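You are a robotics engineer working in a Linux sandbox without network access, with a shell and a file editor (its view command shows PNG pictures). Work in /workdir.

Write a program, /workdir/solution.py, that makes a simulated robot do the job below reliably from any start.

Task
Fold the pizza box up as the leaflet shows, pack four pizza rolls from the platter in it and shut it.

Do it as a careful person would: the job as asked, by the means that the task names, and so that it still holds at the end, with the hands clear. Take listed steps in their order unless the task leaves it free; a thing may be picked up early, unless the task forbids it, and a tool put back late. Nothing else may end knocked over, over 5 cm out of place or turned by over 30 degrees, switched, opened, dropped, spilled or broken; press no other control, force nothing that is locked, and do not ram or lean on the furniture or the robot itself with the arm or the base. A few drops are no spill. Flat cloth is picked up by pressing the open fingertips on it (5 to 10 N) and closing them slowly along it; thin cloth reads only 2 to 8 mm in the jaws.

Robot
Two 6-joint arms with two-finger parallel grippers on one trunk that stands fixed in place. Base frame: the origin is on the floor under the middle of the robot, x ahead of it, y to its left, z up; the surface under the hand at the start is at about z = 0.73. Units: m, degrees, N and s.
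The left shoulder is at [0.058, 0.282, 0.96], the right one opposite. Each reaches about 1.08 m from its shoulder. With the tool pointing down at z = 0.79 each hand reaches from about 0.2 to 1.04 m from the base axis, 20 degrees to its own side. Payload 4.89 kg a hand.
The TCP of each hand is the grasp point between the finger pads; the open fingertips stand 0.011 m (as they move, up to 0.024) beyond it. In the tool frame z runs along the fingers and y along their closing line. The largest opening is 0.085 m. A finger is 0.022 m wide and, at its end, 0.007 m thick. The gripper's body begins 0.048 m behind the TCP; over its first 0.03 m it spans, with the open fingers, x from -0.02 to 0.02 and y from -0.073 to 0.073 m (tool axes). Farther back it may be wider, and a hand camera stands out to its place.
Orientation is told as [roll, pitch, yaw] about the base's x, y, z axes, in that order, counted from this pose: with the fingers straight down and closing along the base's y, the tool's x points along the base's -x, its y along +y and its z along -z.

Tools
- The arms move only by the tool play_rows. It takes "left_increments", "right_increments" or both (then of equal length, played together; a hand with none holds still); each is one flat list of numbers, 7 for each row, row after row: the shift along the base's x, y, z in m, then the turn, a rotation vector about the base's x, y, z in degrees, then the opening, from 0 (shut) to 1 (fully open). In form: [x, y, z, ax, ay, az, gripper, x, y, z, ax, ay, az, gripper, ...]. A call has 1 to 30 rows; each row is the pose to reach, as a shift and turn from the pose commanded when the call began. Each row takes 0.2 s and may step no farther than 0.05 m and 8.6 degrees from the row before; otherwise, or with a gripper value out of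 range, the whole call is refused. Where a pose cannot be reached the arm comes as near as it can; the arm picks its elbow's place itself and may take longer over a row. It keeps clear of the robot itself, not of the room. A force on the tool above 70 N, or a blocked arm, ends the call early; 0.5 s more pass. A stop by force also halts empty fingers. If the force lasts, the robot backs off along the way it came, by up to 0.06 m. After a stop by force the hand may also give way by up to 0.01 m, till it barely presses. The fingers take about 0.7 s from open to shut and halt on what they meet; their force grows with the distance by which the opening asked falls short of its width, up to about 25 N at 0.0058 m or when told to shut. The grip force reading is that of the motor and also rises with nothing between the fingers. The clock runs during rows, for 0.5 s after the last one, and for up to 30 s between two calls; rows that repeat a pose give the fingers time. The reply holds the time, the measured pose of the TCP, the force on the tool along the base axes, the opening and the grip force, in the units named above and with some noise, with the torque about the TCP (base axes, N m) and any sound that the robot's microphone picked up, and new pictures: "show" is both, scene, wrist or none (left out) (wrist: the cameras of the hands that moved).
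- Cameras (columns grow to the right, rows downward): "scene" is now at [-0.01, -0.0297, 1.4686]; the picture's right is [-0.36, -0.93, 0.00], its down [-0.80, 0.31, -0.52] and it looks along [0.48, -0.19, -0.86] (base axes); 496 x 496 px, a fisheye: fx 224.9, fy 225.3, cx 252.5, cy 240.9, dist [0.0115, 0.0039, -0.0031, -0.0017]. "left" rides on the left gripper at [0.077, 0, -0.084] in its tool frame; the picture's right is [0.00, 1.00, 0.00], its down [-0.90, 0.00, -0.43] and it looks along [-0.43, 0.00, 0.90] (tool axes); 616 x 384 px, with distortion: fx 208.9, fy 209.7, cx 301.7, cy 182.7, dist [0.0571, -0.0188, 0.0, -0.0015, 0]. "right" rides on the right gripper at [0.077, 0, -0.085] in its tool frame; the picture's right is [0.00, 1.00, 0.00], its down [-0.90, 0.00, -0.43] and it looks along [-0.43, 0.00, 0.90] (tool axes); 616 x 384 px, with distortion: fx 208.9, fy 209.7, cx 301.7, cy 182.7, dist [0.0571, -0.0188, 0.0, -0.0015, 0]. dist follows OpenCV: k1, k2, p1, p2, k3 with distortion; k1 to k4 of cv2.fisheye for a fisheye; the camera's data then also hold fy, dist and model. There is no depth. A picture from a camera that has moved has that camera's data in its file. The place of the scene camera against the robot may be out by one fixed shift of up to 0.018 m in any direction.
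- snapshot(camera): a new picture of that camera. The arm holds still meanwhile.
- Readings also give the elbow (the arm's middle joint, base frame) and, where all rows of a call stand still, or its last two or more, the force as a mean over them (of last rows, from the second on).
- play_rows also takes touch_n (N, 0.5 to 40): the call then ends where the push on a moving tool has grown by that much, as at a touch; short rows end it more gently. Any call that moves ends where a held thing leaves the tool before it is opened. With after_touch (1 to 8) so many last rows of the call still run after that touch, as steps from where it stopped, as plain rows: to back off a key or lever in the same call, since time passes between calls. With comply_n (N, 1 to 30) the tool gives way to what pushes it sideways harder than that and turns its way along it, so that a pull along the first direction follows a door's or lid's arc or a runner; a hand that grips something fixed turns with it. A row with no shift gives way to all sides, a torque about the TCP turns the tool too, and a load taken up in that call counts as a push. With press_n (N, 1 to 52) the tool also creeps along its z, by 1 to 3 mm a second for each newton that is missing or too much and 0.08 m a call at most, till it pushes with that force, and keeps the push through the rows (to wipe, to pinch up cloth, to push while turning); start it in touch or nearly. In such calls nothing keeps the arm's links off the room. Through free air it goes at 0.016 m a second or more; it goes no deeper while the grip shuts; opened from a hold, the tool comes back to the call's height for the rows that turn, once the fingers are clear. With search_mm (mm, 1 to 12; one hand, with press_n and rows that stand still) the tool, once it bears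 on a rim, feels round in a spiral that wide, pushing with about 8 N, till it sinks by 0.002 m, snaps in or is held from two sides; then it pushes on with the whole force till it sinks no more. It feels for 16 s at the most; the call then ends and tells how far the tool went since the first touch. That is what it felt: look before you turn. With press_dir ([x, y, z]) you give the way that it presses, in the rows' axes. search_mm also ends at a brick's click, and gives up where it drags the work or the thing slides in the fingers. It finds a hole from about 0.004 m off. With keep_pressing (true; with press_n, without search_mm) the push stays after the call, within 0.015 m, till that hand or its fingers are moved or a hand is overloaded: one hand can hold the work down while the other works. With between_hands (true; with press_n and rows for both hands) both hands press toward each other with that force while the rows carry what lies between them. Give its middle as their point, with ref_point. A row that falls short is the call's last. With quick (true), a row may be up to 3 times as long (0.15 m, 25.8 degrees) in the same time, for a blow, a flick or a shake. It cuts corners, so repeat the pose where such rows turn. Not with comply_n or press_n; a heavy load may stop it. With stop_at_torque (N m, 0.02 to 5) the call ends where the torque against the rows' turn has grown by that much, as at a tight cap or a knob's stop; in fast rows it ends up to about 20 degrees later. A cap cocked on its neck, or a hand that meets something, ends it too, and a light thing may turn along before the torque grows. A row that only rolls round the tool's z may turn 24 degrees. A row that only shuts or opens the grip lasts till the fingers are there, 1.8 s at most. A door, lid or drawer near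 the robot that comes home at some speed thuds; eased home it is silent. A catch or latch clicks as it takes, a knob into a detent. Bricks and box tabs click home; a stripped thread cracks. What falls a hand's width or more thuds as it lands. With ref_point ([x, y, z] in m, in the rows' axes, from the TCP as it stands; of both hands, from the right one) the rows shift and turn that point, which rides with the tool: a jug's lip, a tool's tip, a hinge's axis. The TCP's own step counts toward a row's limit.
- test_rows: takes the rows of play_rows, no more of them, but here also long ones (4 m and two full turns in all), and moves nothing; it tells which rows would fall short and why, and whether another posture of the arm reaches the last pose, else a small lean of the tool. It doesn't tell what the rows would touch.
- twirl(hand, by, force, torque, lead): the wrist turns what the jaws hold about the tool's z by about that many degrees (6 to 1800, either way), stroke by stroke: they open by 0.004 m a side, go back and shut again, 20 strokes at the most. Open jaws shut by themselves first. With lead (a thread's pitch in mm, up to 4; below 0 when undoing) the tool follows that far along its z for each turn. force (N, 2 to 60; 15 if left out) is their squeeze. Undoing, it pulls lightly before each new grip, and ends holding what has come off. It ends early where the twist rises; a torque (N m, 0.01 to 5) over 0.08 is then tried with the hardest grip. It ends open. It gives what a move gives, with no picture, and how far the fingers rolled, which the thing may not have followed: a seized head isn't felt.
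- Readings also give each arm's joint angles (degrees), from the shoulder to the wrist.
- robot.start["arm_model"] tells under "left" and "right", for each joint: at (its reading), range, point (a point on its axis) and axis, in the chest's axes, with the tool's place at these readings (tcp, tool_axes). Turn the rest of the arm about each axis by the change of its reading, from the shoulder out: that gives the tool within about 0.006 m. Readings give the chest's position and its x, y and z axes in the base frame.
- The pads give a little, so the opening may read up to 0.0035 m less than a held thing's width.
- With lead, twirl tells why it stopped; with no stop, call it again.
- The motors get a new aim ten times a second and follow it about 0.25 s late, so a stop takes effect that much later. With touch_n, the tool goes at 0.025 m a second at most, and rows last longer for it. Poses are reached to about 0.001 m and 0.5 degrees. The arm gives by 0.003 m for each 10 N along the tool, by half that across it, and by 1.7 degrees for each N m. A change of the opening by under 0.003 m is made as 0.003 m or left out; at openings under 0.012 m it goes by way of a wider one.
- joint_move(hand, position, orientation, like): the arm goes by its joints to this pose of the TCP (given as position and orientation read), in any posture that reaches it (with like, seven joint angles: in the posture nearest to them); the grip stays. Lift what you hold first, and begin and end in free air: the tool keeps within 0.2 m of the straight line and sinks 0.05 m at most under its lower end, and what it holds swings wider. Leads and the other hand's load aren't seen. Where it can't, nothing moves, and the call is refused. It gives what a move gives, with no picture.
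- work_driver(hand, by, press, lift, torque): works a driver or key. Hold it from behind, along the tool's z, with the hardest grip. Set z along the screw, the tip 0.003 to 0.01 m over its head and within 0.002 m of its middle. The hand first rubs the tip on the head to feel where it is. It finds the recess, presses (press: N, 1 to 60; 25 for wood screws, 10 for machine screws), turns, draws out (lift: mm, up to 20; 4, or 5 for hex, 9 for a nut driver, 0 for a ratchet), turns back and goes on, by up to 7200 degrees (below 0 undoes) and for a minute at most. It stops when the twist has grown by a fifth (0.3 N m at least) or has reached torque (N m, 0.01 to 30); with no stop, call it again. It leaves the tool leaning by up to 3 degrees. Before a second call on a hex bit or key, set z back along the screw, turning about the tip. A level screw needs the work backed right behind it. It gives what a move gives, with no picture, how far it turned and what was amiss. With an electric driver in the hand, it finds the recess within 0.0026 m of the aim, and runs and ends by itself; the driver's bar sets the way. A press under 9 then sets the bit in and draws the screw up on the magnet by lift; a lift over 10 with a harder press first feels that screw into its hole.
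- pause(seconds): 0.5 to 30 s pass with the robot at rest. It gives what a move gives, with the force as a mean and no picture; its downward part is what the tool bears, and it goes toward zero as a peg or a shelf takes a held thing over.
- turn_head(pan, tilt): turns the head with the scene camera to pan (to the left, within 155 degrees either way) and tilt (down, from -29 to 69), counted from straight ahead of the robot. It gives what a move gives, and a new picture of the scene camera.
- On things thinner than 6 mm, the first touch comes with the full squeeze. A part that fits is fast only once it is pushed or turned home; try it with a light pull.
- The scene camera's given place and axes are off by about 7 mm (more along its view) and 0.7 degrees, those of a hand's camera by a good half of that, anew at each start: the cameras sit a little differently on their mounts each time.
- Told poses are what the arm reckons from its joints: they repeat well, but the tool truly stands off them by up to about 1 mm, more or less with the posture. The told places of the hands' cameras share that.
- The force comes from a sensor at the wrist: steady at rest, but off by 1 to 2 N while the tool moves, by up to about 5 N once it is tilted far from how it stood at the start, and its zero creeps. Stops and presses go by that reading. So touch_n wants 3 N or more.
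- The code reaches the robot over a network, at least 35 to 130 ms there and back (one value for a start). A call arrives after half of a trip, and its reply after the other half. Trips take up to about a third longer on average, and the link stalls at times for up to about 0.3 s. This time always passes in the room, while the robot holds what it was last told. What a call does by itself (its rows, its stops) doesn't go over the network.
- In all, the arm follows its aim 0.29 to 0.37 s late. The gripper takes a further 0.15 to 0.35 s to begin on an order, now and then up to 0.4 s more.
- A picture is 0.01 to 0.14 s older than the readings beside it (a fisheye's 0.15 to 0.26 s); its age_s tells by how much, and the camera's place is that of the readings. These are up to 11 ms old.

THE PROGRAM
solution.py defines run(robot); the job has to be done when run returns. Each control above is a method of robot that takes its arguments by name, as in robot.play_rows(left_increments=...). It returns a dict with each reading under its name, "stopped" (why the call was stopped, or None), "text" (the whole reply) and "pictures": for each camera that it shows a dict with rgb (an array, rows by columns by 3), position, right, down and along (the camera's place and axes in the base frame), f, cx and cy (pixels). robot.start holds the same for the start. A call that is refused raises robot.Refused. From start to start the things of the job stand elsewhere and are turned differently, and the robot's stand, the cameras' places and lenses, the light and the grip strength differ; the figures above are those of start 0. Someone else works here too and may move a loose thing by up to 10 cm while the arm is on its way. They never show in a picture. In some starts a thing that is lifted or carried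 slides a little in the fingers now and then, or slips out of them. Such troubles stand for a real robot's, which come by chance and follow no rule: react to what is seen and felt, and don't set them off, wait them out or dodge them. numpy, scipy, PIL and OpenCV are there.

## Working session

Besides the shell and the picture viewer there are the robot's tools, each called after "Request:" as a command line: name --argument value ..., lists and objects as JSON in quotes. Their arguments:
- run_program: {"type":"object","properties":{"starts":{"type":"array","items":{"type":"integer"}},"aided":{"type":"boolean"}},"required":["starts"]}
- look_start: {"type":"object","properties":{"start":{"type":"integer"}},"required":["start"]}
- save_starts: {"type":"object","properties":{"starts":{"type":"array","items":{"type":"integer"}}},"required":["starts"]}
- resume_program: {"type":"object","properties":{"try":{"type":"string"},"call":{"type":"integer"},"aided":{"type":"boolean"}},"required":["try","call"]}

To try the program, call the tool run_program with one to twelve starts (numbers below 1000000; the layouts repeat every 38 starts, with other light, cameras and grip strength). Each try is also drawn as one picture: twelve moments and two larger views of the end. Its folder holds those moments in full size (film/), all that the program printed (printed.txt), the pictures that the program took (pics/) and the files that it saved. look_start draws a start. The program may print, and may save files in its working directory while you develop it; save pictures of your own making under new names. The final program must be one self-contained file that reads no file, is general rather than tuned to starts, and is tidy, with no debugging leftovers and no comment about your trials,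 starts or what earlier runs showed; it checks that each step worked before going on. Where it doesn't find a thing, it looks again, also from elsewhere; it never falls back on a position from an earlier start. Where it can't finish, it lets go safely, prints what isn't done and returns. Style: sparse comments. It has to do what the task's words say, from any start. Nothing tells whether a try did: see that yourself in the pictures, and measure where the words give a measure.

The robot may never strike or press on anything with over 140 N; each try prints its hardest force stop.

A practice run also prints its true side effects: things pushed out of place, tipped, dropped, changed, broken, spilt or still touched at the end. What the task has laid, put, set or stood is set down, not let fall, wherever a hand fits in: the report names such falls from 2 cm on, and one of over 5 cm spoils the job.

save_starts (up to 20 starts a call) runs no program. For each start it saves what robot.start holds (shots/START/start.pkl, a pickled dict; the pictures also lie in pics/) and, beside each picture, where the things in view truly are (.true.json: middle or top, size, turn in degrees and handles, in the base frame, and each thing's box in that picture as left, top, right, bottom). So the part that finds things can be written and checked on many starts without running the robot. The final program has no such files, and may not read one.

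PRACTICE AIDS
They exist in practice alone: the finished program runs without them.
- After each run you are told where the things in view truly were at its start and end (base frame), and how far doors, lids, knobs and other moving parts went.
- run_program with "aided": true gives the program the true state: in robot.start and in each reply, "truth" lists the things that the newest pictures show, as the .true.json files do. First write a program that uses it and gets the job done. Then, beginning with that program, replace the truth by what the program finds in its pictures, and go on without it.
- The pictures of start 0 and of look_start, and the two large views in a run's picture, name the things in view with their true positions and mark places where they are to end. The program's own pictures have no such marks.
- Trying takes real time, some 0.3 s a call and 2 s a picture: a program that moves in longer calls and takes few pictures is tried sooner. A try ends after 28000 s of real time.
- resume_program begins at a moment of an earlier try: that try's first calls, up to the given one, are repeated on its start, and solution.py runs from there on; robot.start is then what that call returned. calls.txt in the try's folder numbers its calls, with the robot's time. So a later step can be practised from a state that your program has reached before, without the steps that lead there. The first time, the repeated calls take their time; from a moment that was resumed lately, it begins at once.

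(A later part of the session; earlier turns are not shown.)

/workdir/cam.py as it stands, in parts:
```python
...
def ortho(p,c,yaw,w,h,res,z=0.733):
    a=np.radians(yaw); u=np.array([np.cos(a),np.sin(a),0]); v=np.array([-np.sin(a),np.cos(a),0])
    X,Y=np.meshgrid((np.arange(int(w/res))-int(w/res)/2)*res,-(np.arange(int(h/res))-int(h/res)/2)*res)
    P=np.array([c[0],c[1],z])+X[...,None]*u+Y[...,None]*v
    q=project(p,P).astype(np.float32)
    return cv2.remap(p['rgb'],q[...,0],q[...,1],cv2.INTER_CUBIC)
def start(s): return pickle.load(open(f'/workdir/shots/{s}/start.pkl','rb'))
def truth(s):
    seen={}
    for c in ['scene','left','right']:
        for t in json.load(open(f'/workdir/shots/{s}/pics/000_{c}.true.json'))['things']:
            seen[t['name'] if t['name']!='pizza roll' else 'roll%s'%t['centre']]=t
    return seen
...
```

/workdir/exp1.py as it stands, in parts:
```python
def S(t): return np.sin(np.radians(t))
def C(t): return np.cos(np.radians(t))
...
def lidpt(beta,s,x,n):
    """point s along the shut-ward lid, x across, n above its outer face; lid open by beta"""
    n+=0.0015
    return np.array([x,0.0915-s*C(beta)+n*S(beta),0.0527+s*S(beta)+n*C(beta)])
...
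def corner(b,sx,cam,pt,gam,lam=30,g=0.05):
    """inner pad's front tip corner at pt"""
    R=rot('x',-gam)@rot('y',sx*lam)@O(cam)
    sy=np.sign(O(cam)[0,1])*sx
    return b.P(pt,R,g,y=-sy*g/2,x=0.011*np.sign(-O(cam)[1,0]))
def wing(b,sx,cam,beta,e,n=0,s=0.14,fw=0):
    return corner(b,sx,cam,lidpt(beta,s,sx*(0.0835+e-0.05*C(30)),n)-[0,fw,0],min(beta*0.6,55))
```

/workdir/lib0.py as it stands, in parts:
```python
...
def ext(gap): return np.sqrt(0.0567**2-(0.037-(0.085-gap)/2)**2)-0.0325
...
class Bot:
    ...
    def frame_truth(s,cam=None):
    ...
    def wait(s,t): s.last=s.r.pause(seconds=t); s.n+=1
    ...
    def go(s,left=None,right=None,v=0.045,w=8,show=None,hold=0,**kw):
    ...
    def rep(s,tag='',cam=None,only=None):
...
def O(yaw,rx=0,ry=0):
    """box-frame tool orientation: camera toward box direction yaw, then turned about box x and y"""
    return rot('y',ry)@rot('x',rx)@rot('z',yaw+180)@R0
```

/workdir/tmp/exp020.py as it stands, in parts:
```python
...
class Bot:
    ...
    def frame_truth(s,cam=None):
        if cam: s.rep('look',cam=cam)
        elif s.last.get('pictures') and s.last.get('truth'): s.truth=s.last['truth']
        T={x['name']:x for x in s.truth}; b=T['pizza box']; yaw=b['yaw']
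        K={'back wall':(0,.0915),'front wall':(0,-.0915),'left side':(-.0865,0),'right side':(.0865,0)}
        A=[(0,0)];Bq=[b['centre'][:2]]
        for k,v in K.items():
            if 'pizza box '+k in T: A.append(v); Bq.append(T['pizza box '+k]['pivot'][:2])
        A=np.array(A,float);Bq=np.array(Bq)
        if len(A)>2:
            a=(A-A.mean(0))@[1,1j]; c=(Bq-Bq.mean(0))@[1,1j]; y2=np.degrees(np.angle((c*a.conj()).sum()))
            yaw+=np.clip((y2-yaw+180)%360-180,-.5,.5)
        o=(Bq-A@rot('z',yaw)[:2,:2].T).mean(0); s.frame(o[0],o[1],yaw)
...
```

Request:
resume_program --try "026_start25" --call 122 --aided true

```text
start 25: the program ran to its end; ended at 375 s after 16 calls; force stops 0; side effects: pizza box front is still touched; pizza box inner is still touched; picture: runs/029_start25/film.png
truly, at the start (base frame, m): pizza box middle [0.645, -0.137, 0.731], turned 144.0 degrees; pizza roll middle [0.817, 0.108, 0.745], turned 124.0 degrees; pizza box inside top [0.644, -0.138, 0.733], turned 144.0 degrees; pizza roll middle [0.866, 0.176, 0.745], turned 54.0 degrees; pizza roll middle [0.941, 0.122, 0.745], turned -166.0 degrees; pizza roll middle [0.892, 0.054, 0.745], turned -96.0 degrees; pizza box back wall middle [0.576, -0.231, 0.731], turned to -0.0 degrees (shut 90.0, open 0.0); pizza box left back ear middle [0.667, -0.297, 0.731], turned to 0.0 degrees (shut 90.0, open 0.0); pizza box lid middle [0.51, -0.322, 0.731], turned to 0.0 degrees (shut 90.0, open 0.0); pizza box left lid wing middle [0.59, -0.385, 0.731], turned to 0.0 degrees (shut 90.0, open 0.0); pizza box left side middle [0.736, -0.203, 0.731], turned to 0.0 degrees (shut 90.0, open 0.0); pizza box right back ear middle [0.486, -0.165, 0.731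], turned to 0.0 degrees (shut 90.0, open 0.0); pizza box right lid wing middle [0.426, -0.264, 0.731], turned to 0.0 degrees (shut 90.0, open 0.0); pizza box right side middle [0.555, -0.07, 0.731], turned to 0.0 degrees (shut 90.0, open 0.0); pizza box lid flap middle [0.446, -0.408, 0.731], turned to 0.0 degrees (shut 90.0, open 0.0); pizza box leaflet middle [0.91, -0.307, 0.863], turned -118.0 degrees
truly, at the end (base frame, m): pizza box middle [0.546, -0.187, 0.732], turned 144.0 degrees; pizza roll middle [0.502, -0.192, 0.744], turned 122.0 degrees; pizza box inside top [0.545, -0.188, 0.733], turned 144.0 degrees; pizza roll middle [0.556, -0.231, 0.744], turned 51.0 degrees; pizza roll middle [0.609, -0.07, 0.741], turned -94.0 degrees; pizza box wall top middle [0.598, -0.115, 0.783], turned to 81.7 degrees (shut 90.0, open 0.0); pizza box inner wall middle [0.596, -0.118, 0.758], turned to 98.8 degrees (shut 90.0, open 0.0); pizza box front wall middle [0.6, -0.113, 0.757], turned to 89.6 degrees (shut 90.0, open 0.0); pizza box right front ear middle [0.551, -0.081, 0.758], turned to 89.6 degrees (shut 90.0, open 0.0); pizza box lid flap middle [0.415, -0.366, 0.911], turned to 90.5 degrees (shut 90.0, open 0.0); pizza box right side middle [0.475, -0.135, 0.757], turned to 88.9 degrees (shut 90.0, open 0.0); pizza box left side middle [0.616, -0.238, 0.757], turned to 88.9 degrees (shut 90.0, open 0.0); pizza box left lid wing middle [0.518, -0.384, 0.843], turned to 51.6 degrees (shut 90.0, open 0.0); pizza box lid middle [0.436, -0.336, 0.831], turned to 15.2 degrees (shut 90.0, open 0.0); pizza box right back ear middle [0.445, -0.225, 0.758], turned to 86.2 degrees (shut 90.0, open 0.0); pizza box left back ear middle [0.54, -0.294, 0.758], turned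 to 87.0 degrees (shut 90.0, open 0.0)
truly, parts that move: pizza box back wall turns from 90 (shut) to 0 (open) degrees: -0 at the start, -0 to 41.3 on the way, 37 at the end; pizza box left back ear turns from 90 (shut) to 0 (open) degrees: 0 at the start, 0 to 87.7 on the way, 87 at the end; pizza box lid turns from 90 (shut) to 0 (open) degrees: 0 at the start, 0 to 17.6 on the way, 15.2 at the end; pizza box left lid wing turns from 90 (shut) to 0 (open) degrees: 0 at the start, 0 to 51.6 on the way, 51.6 at the end; pizza box left side turns from 90 (shut) to 0 (open) degrees: 0 at the start, 0 to 88.9 on the way, 88.9 at the end; pizza box right back ear turns from 90 (shut) to 0 (open) degrees: 0 at the start, 0 to 87 on the way, 86.2 at the end; pizza box right lid wing turns from 90 (shut) to 0 (open) degrees: 0 at the start, 0 to 50.4 on the way, 50.3 at the end; pizza box right side turns from 90 (shut) to 0 (open) degrees: 0 at the start, 0 to 88.9 on the way, 88.9 at the end
#1 look t326 L(642.2 -81.4 829.7) F(0.5 0.2 -0.6) g49.6 R(476.3 -327.4 1004.4) F(-0.4 0.7 0.9) g84.8 box(620 -114 731 yaw146 tilt0) WT=81 IW=98 FW=90 FL=90 RFE=90 RS=89 LS=89 LBE=88 RBE=87 BW=41
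  STOP stopped in row 14 (left hand): the held thing left the tool; the commanded pose is now the
0.0572 0.8
#4 placed t336 L(32.8 36.5 12.2) F(0.6 1.0 2.2) g48.4 R(1.2 257.2 274.5) F(0.4 -0.3 0.8) g84.8
0.0484 3.4
#7 placed t348 L(-33.0 36.5 11.5) F(-0.2 0.2 0.5) g48.4 R(1.2 257.2 274.4) F(0.5 -0.2 0.6) g84.8
   left hand out of reach, approached as far as the arm can: row 12 (row 12: joint 3 at its end (1 is at the shoulder); short by 0.024 m and 5.0 degrees)
0.07 0.1
   left hand out of reach, approached as far as the arm can: row 1 (row 1: joint 3 at its end (1 is at the shoulder); short by 0.021 m and 3.0 degrees)
#10 placed t355 L(-129.4 -358.4 92.7) F(0.5 0.2 0.3) g46.8 R(1.2 257.2 274.5) F(0.6 -0.5 1.2) g84.8
0.048 2.9
#13 placed t367 L(33.3 -29.3 11.8) F(0.2 0.2 1.5) g48.0 R(1.1 257.2 274.5) F(0.6 -0.2 0.9) g84.8
#15 look t370 L(33.3 -29.6 102.2) F(0.2 0.1 -0.2) g59.6 R(1.2 257.2 274.5) F(0.8 -0.3 0.8) g84.8 box(22 101 1 yaw-2 tilt0) WT=81 FW=90 IW=98 RFE=90 FL=90 RS=89 LW=52 LID=15 LS=89 RW=50
#16 pinch t375 L(0.4 -87.3 34.2) F(0.3 0.4 0.4) g9.6 R(-27.1 155.1 274.4) F(0.9 -0.2 0.5) g84.8 box(-1 1 2 yaw0 tilt0) WT=82 IW=99 FW=90 RFE=90 FL=90 RS=89 LS=89 LW=52 LID=15 RBE=86
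```

View /workdir/runs/029_start25/film.png

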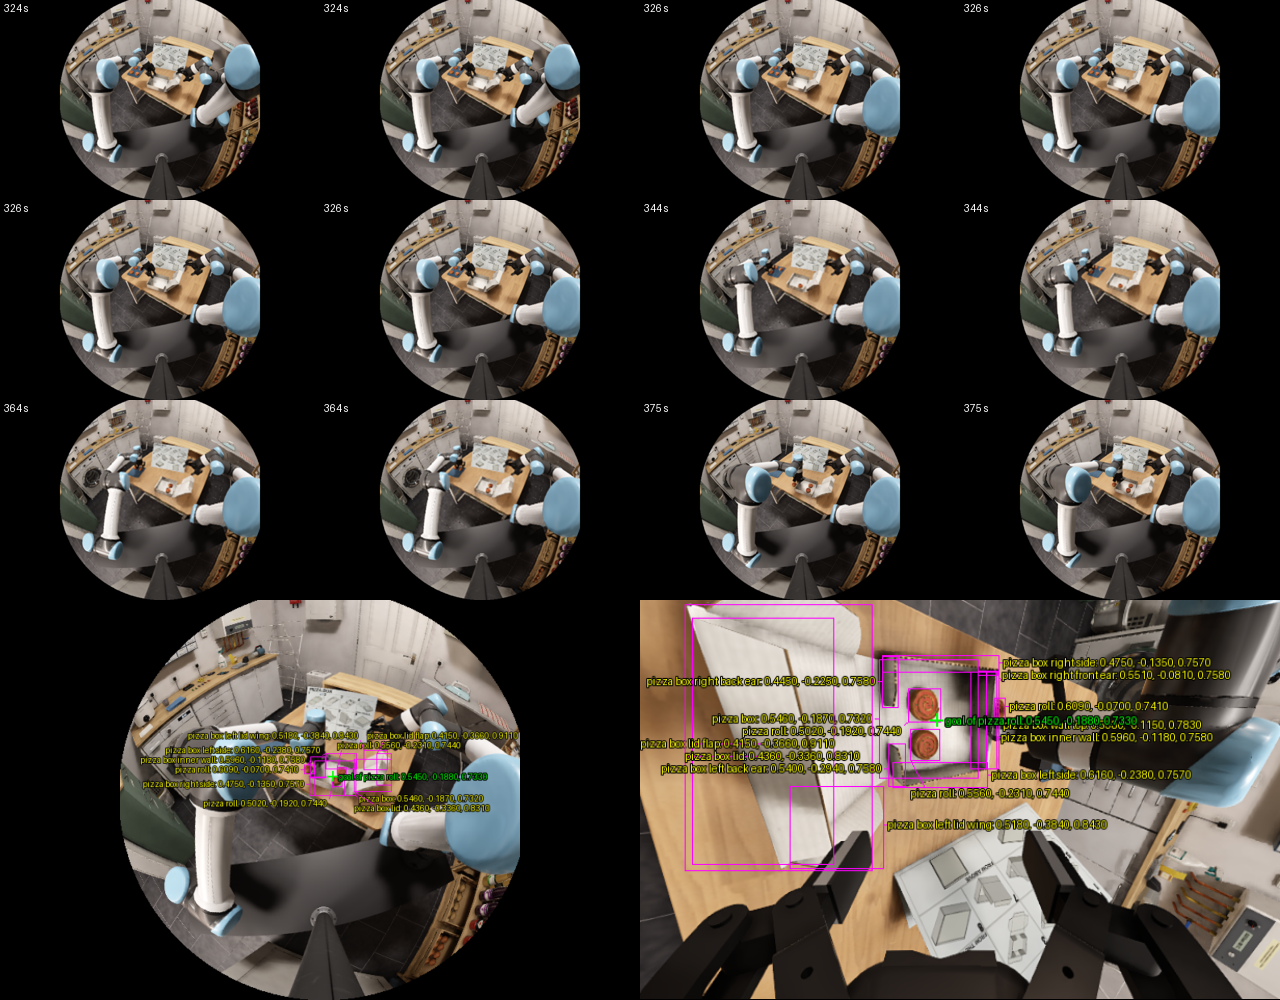

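```bash
cd /workdir && ls runs/029_start25/film && tail -17 runs/029_start25/calls.txt
```

```text
00_324s.png
01_324s.png
02_326s.png
03_326s.png
04_326s.png
05_326s.png
06_344s.png
07_344s.png
08_364s.png
09_364s.png
10_375s.png
11_375s.png
122 325.5 s play_rows
123 325.7 s snapshot
124 327.6 s play_rows
125 332.4 s play_rows
126 336.2 s play_rows
127 338.4 s play_rows
128 343.8 s play_rows
129 348.0 s play_rows
130 349.9 s play_rows
131 353.1 s play_rows
132 354.7 s play_rows
133 358.0 s play_rows
134 363.8 s play_rows
135 367.3 s play_rows
136 369.5 s play_rows
137 369.6 s snapshot
138 374.9 s play_rows
```

```bash
cd /workdir; cat lib0.py exp1.py > solution.py && cat >> solution.py <<'E'
def run(robot):
    b=Bot(robot); b.frame_truth('scene')
    K=('BW','LID','LW','RW','FL')
    for c,(sx,sy) in zip([(0.892,0.054)],((1,-1),)):
        R=b.B@O(-90+45*sx*sy)
        P=lambda z,g:(np.array([c[0],c[1],z+ext(0.05)]),R,g)
        b.go(left=[P(0.83,0.07),P(0.76,0.07),P(0.742,0.07),P(0.742,0.07)]+[P(0.742,0.047)]*4); print(b.last['left_finger_gap'],b.last['left_finger_force'])
        Q=lambda z,g:(b.o+b.B@[sx*0.033,sy*0.033+0.003,z+ext(0.05)],R,g)
        b.go(left=[P(0.81,0.047),Q(0.08,0.047),Q(0.025,0.047),Q(0.0115,0.047)],hold=2); b.rep('placed')
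        b.go(left=[Q(0.0115,0.06)]*3+[Q(0.1,0.06)])
    b.frame_truth('left')
    blk=lambda y,z:b.P([0,y,z],O(-90,rx=25),0.05,x=-0.011)
    b.go(left=[blk(-0.11,0.1),blk(-0.105,0.02),blk(-0.094,0.02)],show='wrist'); b.rep('block')
    q=lambda p:corner(b,-1,90,[-0.07,0.0915+0.205*C(p),0.205*S(p)],55)
    b.go(right=[corner(b,-1,90,[-0.07,0.30,0.2],55),q(45)])
    b.go(right=[q(p) for p in range(50,91,5)]+[wing(b,-1,90,be,0.03,s=0.15,fw=-0.012*(90-be)/35) for be in range(90,54,-5)],hold=1,show='both'); b.rep('55',only=K)
    b.go(left=[blk(-0.11,0.02),blk(-0.11,0.1)],show='both'); b.rep('unblock',only=K)
    b.go(left=[wing(b,1,-90,55,0.10,0.0,s=0.22),wing(b,1,-90,55,0.05,0.04,s=0.15),wing(b,1,-90,55,0.03,0.0,s=0.15,fw=-0.012)],hold=1,show='both'); b.rep('left',only=K)
    def both(ps,**k): b.go(left=[wing(b,1,-90,*p) for p in ps],right=[wing(b,-1,90,*p) for p in ps],v=0.008,hold=2,show='both',**k)
    both([(55,0.03,0,0.15,-0.012),(55,-0.001,0,0.15,-0.012)]); b.rep('wings',only=K)
    both([(be,-0.001,0,0.15,-0.012+(55-be)*0.0008) for be in range(52,39,-3)]); b.rep('40',only=K)
    both([(be,-0.001,0,0.15,0.002) for be in range(38,19,-3)]); b.rep('20',only=K)
    both([(20,0.02,0,0.15,0.002)]); b.rep('out',only=K)
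    both([(20,0.03,0.06,0.15,0.002)]); b.rep('off',only=K)
E
```

```text
(no output)
```

Request:
resume_program --try "029_start25" --call 130 --aided true

```text
start 25: the program ran to its end; ended at 389 s after 15 calls; force stops 0; side effects: none; picture: runs/030_start25/film.png
truly, at the start (base frame, m): pizza box middle [0.645, -0.137, 0.731], turned 144.0 degrees; pizza roll middle [0.817, 0.108, 0.745], turned 124.0 degrees; pizza box inside top [0.644, -0.138, 0.733], turned 144.0 degrees; pizza roll middle [0.866, 0.176, 0.745], turned 54.0 degrees; pizza roll middle [0.941, 0.122, 0.745], turned -166.0 degrees; pizza roll middle [0.892, 0.054, 0.745], turned -96.0 degrees; pizza box back wall middle [0.576, -0.231, 0.731], turned to -0.0 degrees (shut 90.0, open 0.0); pizza box left back ear middle [0.667, -0.297, 0.731], turned to 0.0 degrees (shut 90.0, open 0.0); pizza box lid middle [0.51, -0.322, 0.731], turned to 0.0 degrees (shut 90.0, open 0.0); pizza box left lid wing middle [0.59, -0.385, 0.731], turned to 0.0 degrees (shut 90.0, open 0.0); pizza box left side middle [0.736, -0.203, 0.731], turned to 0.0 degrees (shut 90.0, open 0.0); pizza box right back ear middle [0.486, -0.165, 0.731], turned to 0.0 degrees (shut 90.0, open 0.0); pizza box right lid wing middle [0.426, -0.264, 0.731], turned to 0.0 degrees (shut 90.0, open 0.0); pizza box right side middle [0.555, -0.07, 0.731], turned to 0.0 degrees (shut 90.0, open 0.0); pizza box lid flap middle [0.446, -0.408, 0.731], turned to 0.0 degrees (shut 90.0, open 0.0); pizza box leaflet middle [0.91, -0.307, 0.863], turned -118.0 degrees
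truly, at the end (base frame, m): pizza box middle [0.629, -0.1, 0.731], turned 146.0 degrees; pizza roll middle [0.941, 0.122, 0.745], turned -166.0 degrees; pizza box left lid wing middle [0.697, -0.147, 0.798], turned to 87.0 degrees (shut 90.0, open 0.0); pizza box right lid wing middle [0.56, -0.054, 0.798], turned to 87.0 degrees (shut 90.0, open 0.0); pizza box lid middle [0.623, -0.109, 0.815], turned to 67.5 degrees (shut 90.0, open 0.0); pizza box left side middle [0.701, -0.149, 0.757], turned to 88.7 degrees (shut 90.0, open 0.0); pizza box right side middle [0.557, -0.051, 0.757], turned to 88.7 degrees (shut 90.0, open 0.0); pizza box lid flap middle [0.672, -0.037, 0.828], turned to 90.5 degrees (shut 90.0, open 0.0); pizza box right back ear middle [0.531, -0.14, 0.758], turned to 90.0 degrees (shut 90.0, open 0.0); pizza box left back ear middle [0.628, -0.206, 0.758], turned to 90.0 degrees (shut 90.0, open 0.0); pizza box wall top middle [0.679, -0.027, 0.783], turned to 80.7 degrees (shut 90.0, open 0.0); pizza box inner wall middle [0.677, -0.03, 0.758], turned to 98.4 degrees (shut 90.0, open 0.0); pizza box front wall middle [0.681, -0.024, 0.757], turned to 89.5 degrees (shut 90.0, open 0.0); pizza box back wall middle [0.577, -0.176, 0.757], turned to 90.5 degrees (shut 90.0, open 0.0); pizza box leaflet middle [0.91, -0.307, 0.863], turned -118.0 degrees; platter middle [0.879, 0.115, 0.735], turned -126.0 degrees
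truly, parts that move: pizza box back wall turns from 90 (shut) to 0 (open) degrees: -0 at the start, -0 to 90.5 on the way, 90.5 at the end; pizza box left back ear turns from 90 (shut) to 0 (open) degrees: 0 at the start, 0 to 90 on the way, 90 at the end; pizza box lid turns from 90 (shut) to 0 (open) degrees: 0 at the start, 0 to 67.5 on the way, 67.5 at the end; pizza box left lid wing turns from 90 (shut) to 0 (open) degrees: 0 at the start, 0 to 88.9 on the way, 87 at the end; pizza box left side turns from 90 (shut) to 0 (open) degrees: 0 at the start, 0 to 88.7 on the way, 88.7 at the end; pizza box right back ear turns from 90 (shut) to 0 (open) degrees: 0 at the start, 0 to 90 on the way, 90 at the end; pizza box right lid wing turns from 90 (shut) to 0 (open) degrees: 0 at the start, 0 to 87 on the way, 87 at the end; pizza box right side turns from 90 (shut) to 0 (open) degrees: 0 at the start, 0 to 88.7 on the way, 88.7 at the end
#1 look t350 L(628.1 -162.6 832.4) F(-0.7 0.2 -0.1) g60.0 R(476.6 -327.3 1004.5) F(-0.4 0.7 1.3) g84.8 box(620 -114 731 yaw146 tilt0) FL=90 LBE=88 LS=89 BW=41 LW=52 RBE=87 LID=18 WT=81 IW=98 RS=89
0.048 2.8
#3 placed t358 L(33.5 -29.6 11.2) F(0.6 0.4 0.7) g48.0 R(0.9 257.1 274.5) F(0.7 -0.6 0.6) g84.8
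#5 look t361 L(33.1 -30.7 101.3) F(0.4 0.1 0.1) g59.6 R(0.9 257.1 274.4) F(0.6 -0.6 0.9) g84.8 box(0 0 1 yaw-0 tilt0) WT=81 FL=90 RS=89 RFE=90 IW=98 FW=90 RBE=87 LS=89 LBE=88 BW=41
#6 block t363 L(0.3 -104.1 15.0) F(-0.2 -0.9 -0.3) g49.6 R(1.2 257.2 274.5) F(0.7 -0.2 0.7) g84.8 box(0 0 1 yaw-0 tilt0) FW=90 IW=98 WT=81 RFE=90 FL=90 RS=89 LS=89 LID=18 RBE=87 LBE=88
#8 55 t372 L(0.5 -104.1 15.3) F(-0.1 -0.7 -0.3) g49.6 R(-92.3 21.2 160.2) F(1.5 -0.7 1.0) g50.0 box(-0 -0 1 yaw-0 tilt0) LW=52 FL=90 LID=31 BW=89 RW=50
#9 unblock t373 L(-0.2 -120.1 95.0) F(0.3 -0.5 -0.7) g49.6 R(-92.2 21.2 160.3) F(1.5 -1.0 1.1) g50.0 box(-0 -0 1 yaw-0 tilt0) LW=52 FL=90 LID=31 RW=50
#10 left t377 L(92.2 20.5 159.9) F(0.3 0.6 1.9) g50.0 R(-92.4 21.2 160.3) F(1.7 -1.1 0.8) g50.0 box(-0 -0 1 yaw-0 tilt0) RW=50 LW=52 FL=90 LID=31 BW=90
#11 wings t379 L(62.6 21.4 160.1) F(6.7 0.5 1.6) g50.8 R(-62.7 21.4 160.6) F(-4.8 -1.4 0.9) g50.8 box(-2 -1 1 yaw-0 tilt0) RW=78 LW=89 FL=90 LID=31 BW=89
#12 40 t382 L(62.3 -17.5 134.7) F(5.2 0.8 2.1) g50.4 R(-62.2 -17.6 135.0) F(-2.9 -1.4 1.4) g50.4 box(1 -13 1 yaw-0 tilt0) RW=85 LW=86 LID=46 FL=90 BW=90
#13 20 t385 L(61.9 -42.7 91.2) F(2.2 0.1 2.5) g50.0 R(-61.7 -42.7 91.9) F(-1.6 -1.8 1.1) g50.4 box(1 -16 1 yaw-0 tilt0) RW=87 LW=87 LID=68 FL=90 BW=90
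#14 out t386 L(82.0 -42.9 90.7) F(-0.1 -0.9 1.1) g49.6 R(-81.6 -43.0 90.7) F(1.4 -0.7 0.4) g50.0 box(1 -16 1 yaw-0 tilt0) RW=87 LW=87 LID=68 FL=90 BW=90
#15 off t389 L(91.7 -22.2 147.2) F(-0.1 -1.1 0.9) g49.6 R(-91.9 -22.0 147.3) F(1.3 -1.3 0.0) g50.0 box(1 -16 1 yaw-0 tilt0) LW=87 RW=87 LID=68 FL=90 BW=90
```

```bash
cd /workdir; cp solution.py tmp/exp030.py; tail -1 runs/030_start25/calls.txt; cat lib0.py exp1.py > solution.py && cat >> solution.py <<'E'
def run(robot):
    b=Bot(robot); b.frame_truth('scene')
    K=('BW','LID','LW','RW','FL')
    b.go(right=b.P([-0.03,0.2,0.2],O(90),0.05))
    g=0.04
    def fl(beta,e,n=0):
        R=O(0,rx=32-beta)
        return b.P(lidpt(beta,0.1745+e-g*C(32),0,n),R,g,y=np.sign(O(0)[1,1])*g/2)
    b.go(left=[fl(22,0.02,0.05),fl(22,0.02,0.002)],hold=1,show='both'); b.rep('at',only=K)
    b.go(left=[fl(22,-0.006,0)],v=0.008,hold=2,show='both'); b.rep('in',only=K)
    for b0,b1 in ((22,15),(15,9)):
        b.go(left=[fl(be,-0.006) for be in np.linspace(b0,b1,5)],v=0.008,hold=2,show='both'); b.rep('down',only=K)
    b.go(left=[fl(9,0.02),fl(9,0.02,0.04)],v=0.01,hold=1,show='both'); b.rep('off',only=K)
    P=lambda z:b.P([0,-0.055,z],O(-90),0.06)
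    b.go(left=[P(0.12),P(0.085)])
    for z in (0.066,0.058,0.054,0.051):
        b.go(left=P(z),v=0.004,hold=2,show='wrist'); b.rep('press',only=K)
    b.go(left=P(0.15),hold=2,show='both'); b.rep('off',only=K)
    b.wait(10); b.rep('later',cam='left')
E
```

```text
145 389.3 s play_rows
```

Request:
resume_program --try "030_start25" --call 145 --aided true

```text
start 25: the program ran to its end; ended at 427 s after 15 calls; force stops 0; side effects: pizza box flap is still touched; picture: runs/031_start25/film.png
truly, at the start (base frame, m): pizza box middle [0.645, -0.137, 0.731], turned 144.0 degrees; pizza roll middle [0.817, 0.108, 0.745], turned 124.0 degrees; pizza box inside top [0.644, -0.138, 0.733], turned 144.0 degrees; pizza roll middle [0.866, 0.176, 0.745], turned 54.0 degrees; pizza roll middle [0.941, 0.122, 0.745], turned -166.0 degrees; pizza roll middle [0.892, 0.054, 0.745], turned -96.0 degrees; pizza box back wall middle [0.576, -0.231, 0.731], turned to -0.0 degrees (shut 90.0, open 0.0); pizza box left back ear middle [0.667, -0.297, 0.731], turned to 0.0 degrees (shut 90.0, open 0.0); pizza box lid middle [0.51, -0.322, 0.731], turned to 0.0 degrees (shut 90.0, open 0.0); pizza box left lid wing middle [0.59, -0.385, 0.731], turned to 0.0 degrees (shut 90.0, open 0.0); pizza box left side middle [0.736, -0.203, 0.731], turned to 0.0 degrees (shut 90.0, open 0.0); pizza box right back ear middle [0.486, -0.165, 0.731], turned to 0.0 degrees (shut 90.0, open 0.0); pizza box right lid wing middle [0.426, -0.264, 0.731], turned to 0.0 degrees (shut 90.0, open 0.0); pizza box right side middle [0.555, -0.07, 0.731], turned to 0.0 degrees (shut 90.0, open 0.0); pizza box lid flap middle [0.446, -0.408, 0.731], turned to 0.0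 degrees (shut 90.0, open 0.0); pizza box leaflet middle [0.91, -0.307, 0.863], turned -118.0 degrees
truly, at the end (base frame, m): pizza box middle [0.63, -0.067, 0.731], turned 107.0 degrees; pizza roll middle [0.651, -0.021, 0.744], turned -133.0 degrees; pizza roll middle [0.941, 0.122, 0.745], turned -166.0 degrees; pizza box lid flap middle [0.67, -0.055, 0.861], turned to 96.3 degrees (shut 90.0, open 0.0); pizza box wall top middle [0.715, -0.042, 0.784], turned to 73.8 degrees (shut 90.0, open 0.0); pizza box lid middle [0.593, -0.078, 0.829], turned to 75.1 degrees (shut 90.0, open 0.0); pizza box inner wall middle [0.711, -0.043, 0.759], turned to 105.1 degrees (shut 90.0, open 0.0); pizza box front wall middle [0.718, -0.041, 0.757], turned to 89.7 degrees (shut 90.0, open 0.0); pizza box right lid wing middle [0.566, 0.02, 0.832], turned to -4.4 degrees (shut 90.0, open 0.0); pizza box left lid wing middle [0.624, -0.175, 0.832], turned to -4.0 degrees (shut 90.0, open 0.0); pizza box right side middle [0.605, 0.016, 0.757], turned to 89.4 degrees (shut 90.0, open 0.0); pizza box left side middle [0.655, -0.15, 0.757], turned to 89.4 degrees (shut 90.0, open 0.0); pizza box back wall middle [0.533, -0.096, 0.756], turned to 69.7 degrees (shut 90.0, open 0.0); pizza box left back ear middle [0.561, -0.148, 0.757], turned to 88.2 degrees (shut 90.0, open 0.0); platter middle [0.879, 0.115, 0.735], turned -126.0 degrees; pizza box leaflet middle [0.91, -0.307, 0.863], turned -118.0 degrees
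truly, parts that move: pizza box back wall turns from 90 (shut) to 0 (open) degrees: -0 at the start, -0 to 90.9 on the way, 69.7 at the end; pizza box left back ear turns from 90 (shut) to 0 (open) degrees: 0 at the start, 0 to 101.7 on the way, 88.2 at the end; pizza box lid turns from 90 (shut) to 0 (open) degrees: 0 at the start, 0 to 95.5 on the way, 75.1 at the end; pizza box left lid wing turns from 90 (shut) to 0 (open) degrees: 0 at the start, -22.3 to 90.8 on the way, -4 at the end; pizza box left side turns from 90 (shut) to 0 (open) degrees: 0 at the start, 0 to 89.4 on the way, 89.4 at the end; pizza box right back ear turns from 90 (shut) to 0 (open) degrees: 0 at the start, 0 to 100.4 on the way, 91.6 at the end; pizza box right lid wing turns from 90 (shut) to 0 (open) degrees: 0 at the start, -22.3 to 78.5 on the way, -4.4 at the end; pizza box right side turns from 90 (shut) to 0 (open) degrees: 0 at the start, 0 to 89.4 on the way, 89.4 at the end
#1 look t390 L(552.1 -55.9 920.9) F(0.4 0.7 1.5) g49.6 R(708.0 -157.7 919.3) F(-0.4 1.8 0.3) g50.0 box(655 -76 731 yaw147 tilt0) LW=52 RW=51 FL=90 LID=30 LS=88 RS=88 LBE=89 BW=83 WT=74 IW=105
#3 at t396 L(-0.7 -75.8 114.4) F(-0.7 -0.6 3.5) g40.0 R(-30.5 199.2 199.8) F(0.3 0.1 -0.3) g50.0 box(-17 -18 1 yaw-7 tilt0) FL=90 LID=63 RW=22 LW=22 BW=91
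#4 in t398 L(-0.8 -52.9 102.1) F(-0.1 -1.4 2.9) g40.0 R(-30.5 199.2 199.8) F(0.6 -0.1 0.2) g50.0 box(-18 4 1 yaw-6 tilt0) FL=98 LID=68 RW=16 LW=16 BW=90
#5 down t400 L(-0.9 -57.2 83.7) F(-2.0 0.4 2.2) g40.0 R(-30.5 199.2 199.7) F(0.5 -0.0 -0.2) g50.0 box(-17 5 1 yaw-6 tilt0) FL=100 LID=74 RW=8 LW=8 BW=90
#6 down t402 L(-0.8 -59.2 68.2) F(-1.1 0.2 2.7) g40.4 R(-30.5 199.2 199.8) F(0.3 0.3 -0.4) g50.0 box(-17 5 1 yaw-6 tilt0) FL=100 LID=80 BW=90
#7 off t405 L(-0.2 -78.9 111.4) F(-0.3 -0.4 0.1) g39.6 R(-30.5 199.1 199.8) F(0.4 0.0 -0.2) g50.0 box(-17 -21 1 yaw-5 tilt0) FL=97 LID=67 RW=19 LW=19 BW=87
#9 press t410 L(-0.7 -55.2 68.9) F(-0.5 -2.2 4.6) g60.4 R(-30.5 199.2 199.8) F(0.6 -0.2 -0.2) g50.0 box(26 5 1 yaw-40 tilt0) FL=96 LID=92 RW=-8 LW=-8 BW=82
#10 press t412 L(-0.3 -55.6 60.6) F(-0.5 -2.8 5.6) g60.4 R(-30.5 199.2 199.8) F(0.3 -0.1 0.2) g50.0 box(26 6 1 yaw-40 tilt0) FL=96 LID=94 RW=-17 LW=-17 BW=83
#11 press t413 L(-0.6 -55.9 56.8) F(1.1 -3.1 6.7) g60.4 R(-30.4 199.1 199.9) F(0.2 -0.3 0.2) g50.0 box(26 6 1 yaw-40 tilt0) FL=96 LID=96 RW=-21 LW=-21 BW=83
#12 press t414 L(-0.5 -55.9 56.2) F(0.1 -3.3 10.5) g60.8 R(-30.3 199.1 199.9) F(0.2 0.0 0.0) g50.0 box(26 6 1 yaw-40 tilt0) FL=96 LID=96 RW=-22 LW=-22 BW=84
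#13 off t416 L(-0.3 -54.5 150.0) F(-0.4 0.2 0.1) g60.0 R(-30.5 199.2 199.8) F(0.6 -0.1 0.2) g50.0 box(26 6 1 yaw-40 tilt0) FL=96 LID=75 RW=-4 LW=-4 BW=70
#15 later t427 L(-0.3 -54.5 149.9) F(-0.2 0.3 0.1) g60.0 R(-30.5 199.2 199.8) F(0.5 -0.3 -0.1) g50.0 box(26 6 1 yaw-40 tilt0) FL=96 WT=74 LID=75 IW=105 FW=90 RW=-4 LW=-4 RS=89 LS=89 BW=70 LBE=88
```

```bash
cd /workdir; python3 - <<'E'
a=open('tmp/exp030.py').read(); b=open('solution.py').read()
b=b[b.index("    b.go(right=b.P([-0.03,0.2,0.2]"):]
a=a.replace("-0.012+(55-be)*0.0008","-0.004").replace("0.15,0.002)","0.15,-0.004)").replace("-0.012","-0.004")
open('solution.py','w').write(a+"    b.frame_truth()\n"+b)
E
tail -38 solution.py | head -22
```

```text
    for c,(sx,sy) in zip([(0.892,0.054)],((1,-1),)):
        R=b.B@O(-90+45*sx*sy)
        P=lambda z,g:(np.array([c[0],c[1],z+ext(0.05)]),R,g)
        b.go(left=[P(0.83,0.07),P(0.76,0.07),P(0.742,0.07),P(0.742,0.07)]+[P(0.742,0.047)]*4); print(b.last['left_finger_gap'],b.last['left_finger_force'])
        Q=lambda z,g:(b.o+b.B@[sx*0.033,sy*0.033+0.003,z+ext(0.05)],R,g)
        b.go(left=[P(0.81,0.047),Q(0.08,0.047),Q(0.025,0.047),Q(0.0115,0.047)],hold=2); b.rep('placed')
        b.go(left=[Q(0.0115,0.06)]*3+[Q(0.1,0.06)])
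    b.frame_truth('left')
    blk=lambda y,z:b.P([0,y,z],O(-90,rx=25),0.05,x=-0.011)
    b.go(left=[blk(-0.11,0.1),blk(-0.105,0.02),blk(-0.094,0.02)],show='wrist'); b.rep('block')
    q=lambda p:corner(b,-1,90,[-0.07,0.0915+0.205*C(p),0.205*S(p)],55)
    b.go(right=[corner(b,-1,90,[-0.07,0.30,0.2],55),q(45)])
    b.go(right=[q(p) for p in range(50,91,5)]+[wing(b,-1,90,be,0.03,s=0.15,fw=-0.004*(90-be)/35) for be in range(90,54,-5)],hold=1,show='both'); b.rep('55',only=K)
    b.go(left=[blk(-0.11,0.02),blk(-0.11,0.1)],show='both'); b.rep('unblock',only=K)
    b.go(left=[wing(b,1,-90,55,0.10,0.0,s=0.22),wing(b,1,-90,55,0.05,0.04,s=0.15),wing(b,1,-90,55,0.03,0.0,s=0.15,fw=-0.004)],hold=1,show='both'); b.rep('left',only=K)
    def both(ps,**k): b.go(left=[wing(b,1,-90,*p) for p in ps],right=[wing(b,-1,90,*p) for p in ps],v=0.008,hold=2,show='both',**k)
    both([(55,0.03,0,0.15,-0.004),(55,-0.001,0,0.15,-0.004)]); b.rep('wings',only=K)
    both([(be,-0.001,0,0.15,-0.004) for be in range(52,39,-3)]); b.rep('40',only=K)
    both([(be,-0.001,0,0.15,-0.004) for be in range(38,19,-3)]); b.rep('20',only=K)
    both([(20,0.02,0,0.15,-0.004)]); b.rep('out',only=K)
    both([(20,0.03,0.06,0.15,-0.004)]); b.rep('off',only=K)
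    b.frame_truth()
```

Request:
resume_program --try "029_start25" --call 130 --aided true

```text
start 25: the program ran to its end; ended at 432 s after 32 calls; force stops 1, the hardest at 70 N; side effects: pizza box lid is still touched; picture: runs/032_start25/film.png
truly, at the start (base frame, m): pizza box middle [0.645, -0.137, 0.731], turned 144.0 degrees; pizza roll middle [0.817, 0.108, 0.745], turned 124.0 degrees; pizza box inside top [0.644, -0.138, 0.733], turned 144.0 degrees; pizza roll middle [0.866, 0.176, 0.745], turned 54.0 degrees; pizza roll middle [0.941, 0.122, 0.745], turned -166.0 degrees; pizza roll middle [0.892, 0.054, 0.745], turned -96.0 degrees; pizza box back wall middle [0.576, -0.231, 0.731], turned to -0.0 degrees (shut 90.0, open 0.0); pizza box left back ear middle [0.667, -0.297, 0.731], turned to 0.0 degrees (shut 90.0, open 0.0); pizza box lid middle [0.51, -0.322, 0.731], turned to 0.0 degrees (shut 90.0, open 0.0); pizza box left lid wing middle [0.59, -0.385, 0.731], turned to 0.0 degrees (shut 90.0, open 0.0); pizza box left side middle [0.736, -0.203, 0.731], turned to 0.0 degrees (shut 90.0, open 0.0); pizza box right back ear middle [0.486, -0.165, 0.731], turned to 0.0 degrees (shut 90.0, open 0.0); pizza box right lid wing middle [0.426, -0.264, 0.731], turned to 0.0 degrees (shut 90.0, open 0.0); pizza box right side middle [0.555, -0.07, 0.731], turned to 0.0 degrees (shut 90.0, open 0.0); pizza box lid flap middle [0.446, -0.408, 0.731], turned to 0.0 degrees (shut 90.0, open 0.0); pizza box leaflet middle [0.91, -0.307, 0.863], turned -118.0 degrees
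truly, at the end (base frame, m): pizza box middle [0.756, 0.051, 0.731], turned 138.0 degrees; pizza roll middle [0.741, 0.086, 0.744], turned -108.0 degrees; pizza roll middle [0.975, 0.149, 0.745], turned -172.0 degrees; pizza box lid flap middle [0.768, 0.064, 0.892], turned to 90.2 degrees (shut 90.0, open 0.0); pizza box lid middle [0.719, 0.01, 0.842], turned to 66.6 degrees (shut 90.0, open 0.0); pizza box right lid wing middle [0.645, 0.081, 0.844], turned to 4.1 degrees (shut 90.0, open 0.0); pizza box left lid wing middle [0.796, -0.056, 0.844], turned to 4.6 degrees (shut 90.0, open 0.0); pizza box back wall middle [0.687, -0.025, 0.755], turned to 65.4 degrees (shut 90.0, open 0.0); pizza box right side middle [0.691, 0.109, 0.757], turned to 89.0 degrees (shut 90.0, open 0.0); pizza box wall top middle [0.815, 0.116, 0.783], turned to 76.0 degrees (shut 90.0, open 0.0); pizza box left side middle [0.82, -0.008, 0.757], turned to 89.0 degrees (shut 90.0, open 0.0); pizza box inner wall middle [0.812, 0.113, 0.759], turned to 103.0 degrees (shut 90.0, open 0.0); pizza box front wall middle [0.817, 0.119, 0.757], turned to 89.6 degrees (shut 90.0, open 0.0); platter middle [0.913, 0.149, 0.735], turned -132.0 degrees; pizza box leaflet middle [0.91, -0.307, 0.863], turned -118.0 degrees
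truly, parts that move: pizza box back wall turns from 90 (shut) to 0 (open) degrees: -0 at the start, -0 to 90.9 on the way, 65.4 at the end; pizza box left back ear turns from 90 (shut) to 0 (open) degrees: 0 at the start, 0 to 100.9 on the way, 87.7 at the end; pizza box lid turns from 90 (shut) to 0 (open) degrees: 0 at the start, 0 to 94 on the way, 66.6 at the end; pizza box left lid wing turns from 90 (shut) to 0 (open) degrees: 0 at the start, -14.4 to 89.2 on the way, 4.6 at the end; pizza box left side turns from 90 (shut) to 0 (open) degrees: 0 at the start, 0 to 89 on the way, 89 at the end; pizza box right back ear turns from 90 (shut) to 0 (open) degrees: 0 at the start, 0 to 99.9 on the way, 99.9 at the end; pizza box right lid wing turns from 90 (shut) to 0 (open) degrees: 0 at the start, -14.4 to 78.1 on the way, 4.1 at the end; pizza box right side turns from 90 (shut) to 0 (open) degrees: 0 at the start, 0 to 89 on the way, 89 at the end
0) F(0.6 0.7 1.6) g50.0 R(-91.7 13.3 160.2) F(1.7 -1.4 0.8) g50.0 box(0 -1 1 yaw1 tilt0) RW=50 LW=52 FL=90 LID=33 BW=90
#11 wings t378 L(62.6 12.9 160.3) F(6.1 0.1 2.6) g50.8 R(-63.3 13.4 160.6) F(-5.0 -2.3 0.9) g50.8 box(-3 -2 2 yaw-1 tilt0) RW=76 LW=89 FL=90 LID=33 BW=90
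#12 40 t381 L(62.6 -10.2 144.0) F(7.2 5.1 18.1) g52.4 R(-63.6 -10.6 144.4) F(-2.5 5.8 20.8) g53.2 box(-2 -10 1 yaw-0 tilt0) RW=78 LW=87 FL=90 LID=41 BW=91
  STOP stopped in row 8 (left hand): the force on the tool passed its limit at 70 N (the readings
#15 20 t386 L(60.6 -30.5 119.1) F(5.2 1.8 10.7) g51.6 R(-70.5 -33.9 119.4) F(-0.1 1.5 4.6) g49.6 box(-6 -58 1 yaw2 tilt0) RW=73 LW=85 LID=41 FL=90 BW=91
#17 out t390 L(75.8 -30.9 106.2) F(-14.4 9.5 23.2) g54.4 R(-78.7 -36.0 107.8) F(12.5 9.1 38.5) g55.6 box(-6 -68 1 yaw2 tilt0) RW=51 LW=70 LID=42 FL=90 BW=91
#18 off t393 L(90.9 -15.2 148.8) F(0.3 -1.2 1.1) g50.4 R(-90.4 -16.9 148.2) F(1.1 -0.9 -0.1) g50.0 box(-2 -120 1 yaw1 tilt0) LW=52 RW=51 LID=27 FL=90 BW=70
#20 at t400 L(-1.5 -75.1 115.7) F(-0.4 1.8 3.3) g41.6 R(-29.0 199.3 200.6) F(0.4 0.1 0.1) g50.0 LID=60 FL=90 RW=27 LW=27 BW=91
#21 in t402 L(-1.0 -51.9 102.9) F(-0.2 0.7 2.4) g40.4 R(-29.0 199.3 200.6) F(0.2 0.4 0.3) g50.0 LID=63 FL=90 RW=22 BW=91 LW=22
#22 down t404 L(-2.4 -57.0 86.2) F(-1.8 -0.4 3.7) g40.4 R(-29.0 199.3 200.6) F(0.2 0.6 0.0) g50.0 LID=74 RW=8 FL=90 BW=91 LW=8
#23 down t407 L(-2.5 -60.1 78.3) F(3.3 -0.7 18.2) g42.0 R(-28.7 199.5 200.9) F(0.3 0.2 0.5) g50.0 LID=75 RW=8 FL=90 BW=90 LW=8
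#24 off t410 L(-0.9 -78.6 112.2) F(-0.2 0.3 0.1) g40.0 R(-29.0 199.3 200.5) F(0.9 -0.1 0.0) g50.0 LID=65 FL=90 RW=20 LW=20 BW=90
#26 press t415 L(-1.8 -55.9 69.2) F(0.1 -1.5 5.0) g60.0 R(-29.0 199.3 200.6) F(0.2 0.2 0.4) g50.0 LID=86 BW=82 RW=4 FL=90 LW=4
#27 press t417 L(-2.4 -56.3 62.9) F(0.1 -3.3 7.7) g60.4 R(-28.9 199.2 200.6) F(0.3 -0.1 0.0) g50.0 LID=91 BW=82 RW=-5 FL=90 LW=-5
#28 press t418 L(-2.6 -56.3 60.7) F(-0.6 -3.0 10.3) g60.4 R(-28.8 199.3 200.6) F(0.5 0.2 0.5) g50.0 LID=92 BW=82 RW=-8 LW=-8 FL=90
#29 press t420 L(-2.0 -56.4 58.4) F(-0.1 -3.5 12.1) g60.8 R(-28.9 199.3 200.7) F(0.3 -0.1 0.5) g50.0 LID=94 BW=82 RW=-14 LW=-14 FL=90
#30 off t422 L(-1.5 -54.9 151.2) F(0.1 0.3 0.3) g60.0 R(-28.9 199.3 200.5) F(0.4 -0.0 0.1) g50.0 box(-19 -92 1 yaw-9 tilt0) FL=90 LID=67 RW=4 LW=5 BW=65
#32 later t432 L(-1.5 -54.8 151.1) F(0.2 0.2 -0.1) g60.0 R(-29.0 199.2 200.5) F(0.6 -0.5 -0.1) g50.0 box(-19 -92 1 yaw-9 tilt0) FL=90 LID=67 RW=4 LW=5 BW=65 RS=89 LBE=88 WT=76 LS=89 IW=103 FW=90
```

```bash
cd /workdir; python3 - <<'E'
from cam import *
for s in range(38):
    T=truth(s); b=T['pizza box']; c=np.array(b['centre'][:2]); a=np.radians(b['yaw']); B=np.array([[np.cos(a),-np.sin(a)],[np.sin(a),np.cos(a)]])
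    f=lambda n:(np.round((np.array(T[n]['centre'][:2])-c)@B,2).tolist(),round((T[n]['yaw']-b['yaw']+180)%360-180)) if n in T else None
    R=sorted(round(float(np.hypot(t['centre'][0]-.06,t['centre'][1]-.42)),2) for n,t in T.items() if n.startswith('roll'))
    R2=sorted(round(float(np.hypot(t['centre'][0]-.06,t['centre'][1]+.42)),2) for n,t in T.items() if n.startswith('roll'))
    print(s,c,round(b['yaw']%360),'pl',f('platter'),'lf',f('pizza box leaflet'),R,R2[-1])
E
python3 - <<'E'
import sys; sys.path.insert(0,'/workdir')
from cam import *
from PIL import Image
ims=[]
for s in (0,1,2,3,5,7,12,13,22,25,30,34):
    p=start(s)['pictures']['scene']; o=ortho(p,(0.7,0.1),-90,1.6,1.4,0.004).copy()
    for y in(.42,-.42): cv2.circle(o,(int(200-(y-0.1)/.004),int(175-(0.06-0.7)/.004)),int(.927/.004),(255,0,0),1)
    cv2.putText(o,str(s),(5,20),0,.7,(255,255,0),2); ims.append(o)
Image.fromarray(np.vstack([np.hstack(ims[i:i+4]) for i in (0,4,8)])).save('/workdir/tmp/a.png')
E
```

```text
0 [ 0.675 -0.1  ] 122 pl None lf None [0.87, 0.91, 0.96, 1.0] 1.09
1 [0.491 0.332] 172 pl ([0.0, -0.3], 99) lf None [0.45, 0.49, 0.54, 0.57] 1.21
2 [ 0.796 -0.133] 118 pl None lf None [0.86, 0.88, 0.94, 0.97] 1.1
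3 [ 0.664 -0.061] 112 pl None lf None [0.79, 0.84, 0.87, 0.91] 1.07
4 [ 0.703 -0.099] 124 pl None lf None [0.95, 0.97, 1.04, 1.06] 1.13
5 [0.491 0.242] 190 pl ([-0.09, -0.37], 163) lf None [0.44, 0.49, 0.51, 0.56] 1.19
6 [ 0.686 -0.208] 139 pl None lf None [0.9, 0.91, 0.99, 1.0] 1.07
7 [ 0.75  -0.082] 119 pl None lf None [0.85, 0.88, 0.93, 0.96] 1.11
8 [ 0.627 -0.113] 120 pl None lf ([-0.4, -0.16], 92) [0.83, 0.83, 0.92, 0.93] 1.04
9 [ 0.699 -0.061] 171 pl None lf None [0.88, 0.92, 0.96, 1.0] 1.13
10 [ 0.742 -0.091] 116 pl None lf None [0.86, 0.91, 0.94, 0.98] 1.16
11 [ 0.69 -0.25] 142 pl ([0.06, -0.32], 74) lf None [0.8, 0.85, 0.89, 0.92] 0.95
12 [0.435 0.255] 191 pl ([-0.19, -0.34], 82) lf None [0.48, 0.51, 0.57, 0.59] 1.22
13 [ 0.632 -0.299] 123 pl None lf None [0.88, 0.9, 0.97, 0.99] 0.98
14 [ 0.648 -0.134] 96 pl None lf ([-0.18, -0.26], 135) [0.89, 0.9, 0.98, 0.99] 1.09
15 [ 0.676 -0.042] 155 pl None lf None [0.76, 0.81, 0.83, 0.88] 1.11
16 [ 0.668 -0.235] 120 pl None lf None [0.88, 0.92, 0.97, 1.0] 1.01
17 [ 0.605 -0.105] 154 pl None lf None [0.77, 0.83, 0.83, 0.89] 1.03
18 [ 0.638 -0.167] 107 pl None lf ([-0.32, -0.27], 121) [0.96, 1.0, 1.04, 1.08] 1.05
19 [ 0.689 -0.18 ] 133 pl None lf None [0.88, 0.9, 0.97, 0.99] 1.06
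20 [ 0.699 -0.051] 121 pl None lf None [0.9, 0.93, 0.98, 1.01] 1.11
21 [ 0.651 -0.195] 142 pl None lf None [0.77, 0.79, 0.85, 0.87] 0.99
22 [0.557 0.33 ] 181 pl ([0.02, -0.33], 89) lf None [0.47, 0.51, 0.55, 0.59] 1.23
23 [ 0.676 -0.211] 118 pl None lf None [0.84, 0.88, 0.92, 0.96] 0.98
24 [0.406 0.333] 179 pl ([-0.09, -0.3], 94) lf None [0.43, 0.47, 0.52, 0.55] 1.2
25 [ 0.645 -0.137] 144 pl None lf ([-0.31, -0.02], 98) [0.82, 0.84, 0.91, 0.93] 1.03
26 [ 0.723 -0.209] 127 pl None lf None [0.93, 0.96, 1.02, 1.04] 1.05
27 [ 0.723 -0.153] 123 pl None lf None [0.9, 0.94, 0.99, 1.02] 1.12
28 [ 0.685 -0.147] 158 pl None lf None [0.92, 0.96, 1.0, 1.04] 1.17
29 [ 0.661 -0.119] 146 pl None lf None [0.84, 0.88, 0.92, 0.96] 1.05
30 [ 0.635 -0.018] 104 pl None lf None [0.85, 0.91, 0.92, 0.97] 1.08
31 [ 0.675 -0.244] 96 pl None lf ([-0.19, -0.31], 126) [0.95, 0.97, 1.04, 1.06] 1.05
32 [0.419 0.348] 180 pl ([-0.07, -0.33], 90) lf None [0.44, 0.49, 0.52, 0.56] 1.24
33 [0.549 0.278] 191 pl ([0.0, -0.37], -150) lf None [0.42, 0.44, 0.5, 0.52] 1.2
34 [0.588 0.254] 200 pl None lf None [0.52, 0.55, 0.61, 0.63] 1.23
35 [ 0.608 -0.197] 128 pl None lf None [0.92, 0.95, 1.01, 1.04] 0.98
36 [ 0.644 -0.024] 147 pl None lf ([-0.38, 0.01], 80) [0.82, 0.88, 0.88, 0.94] 1.08
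37 [ 0.694 -0.237] 120 pl None lf None [0.92, 0.94, 1.01, 1.03] 1.06
```

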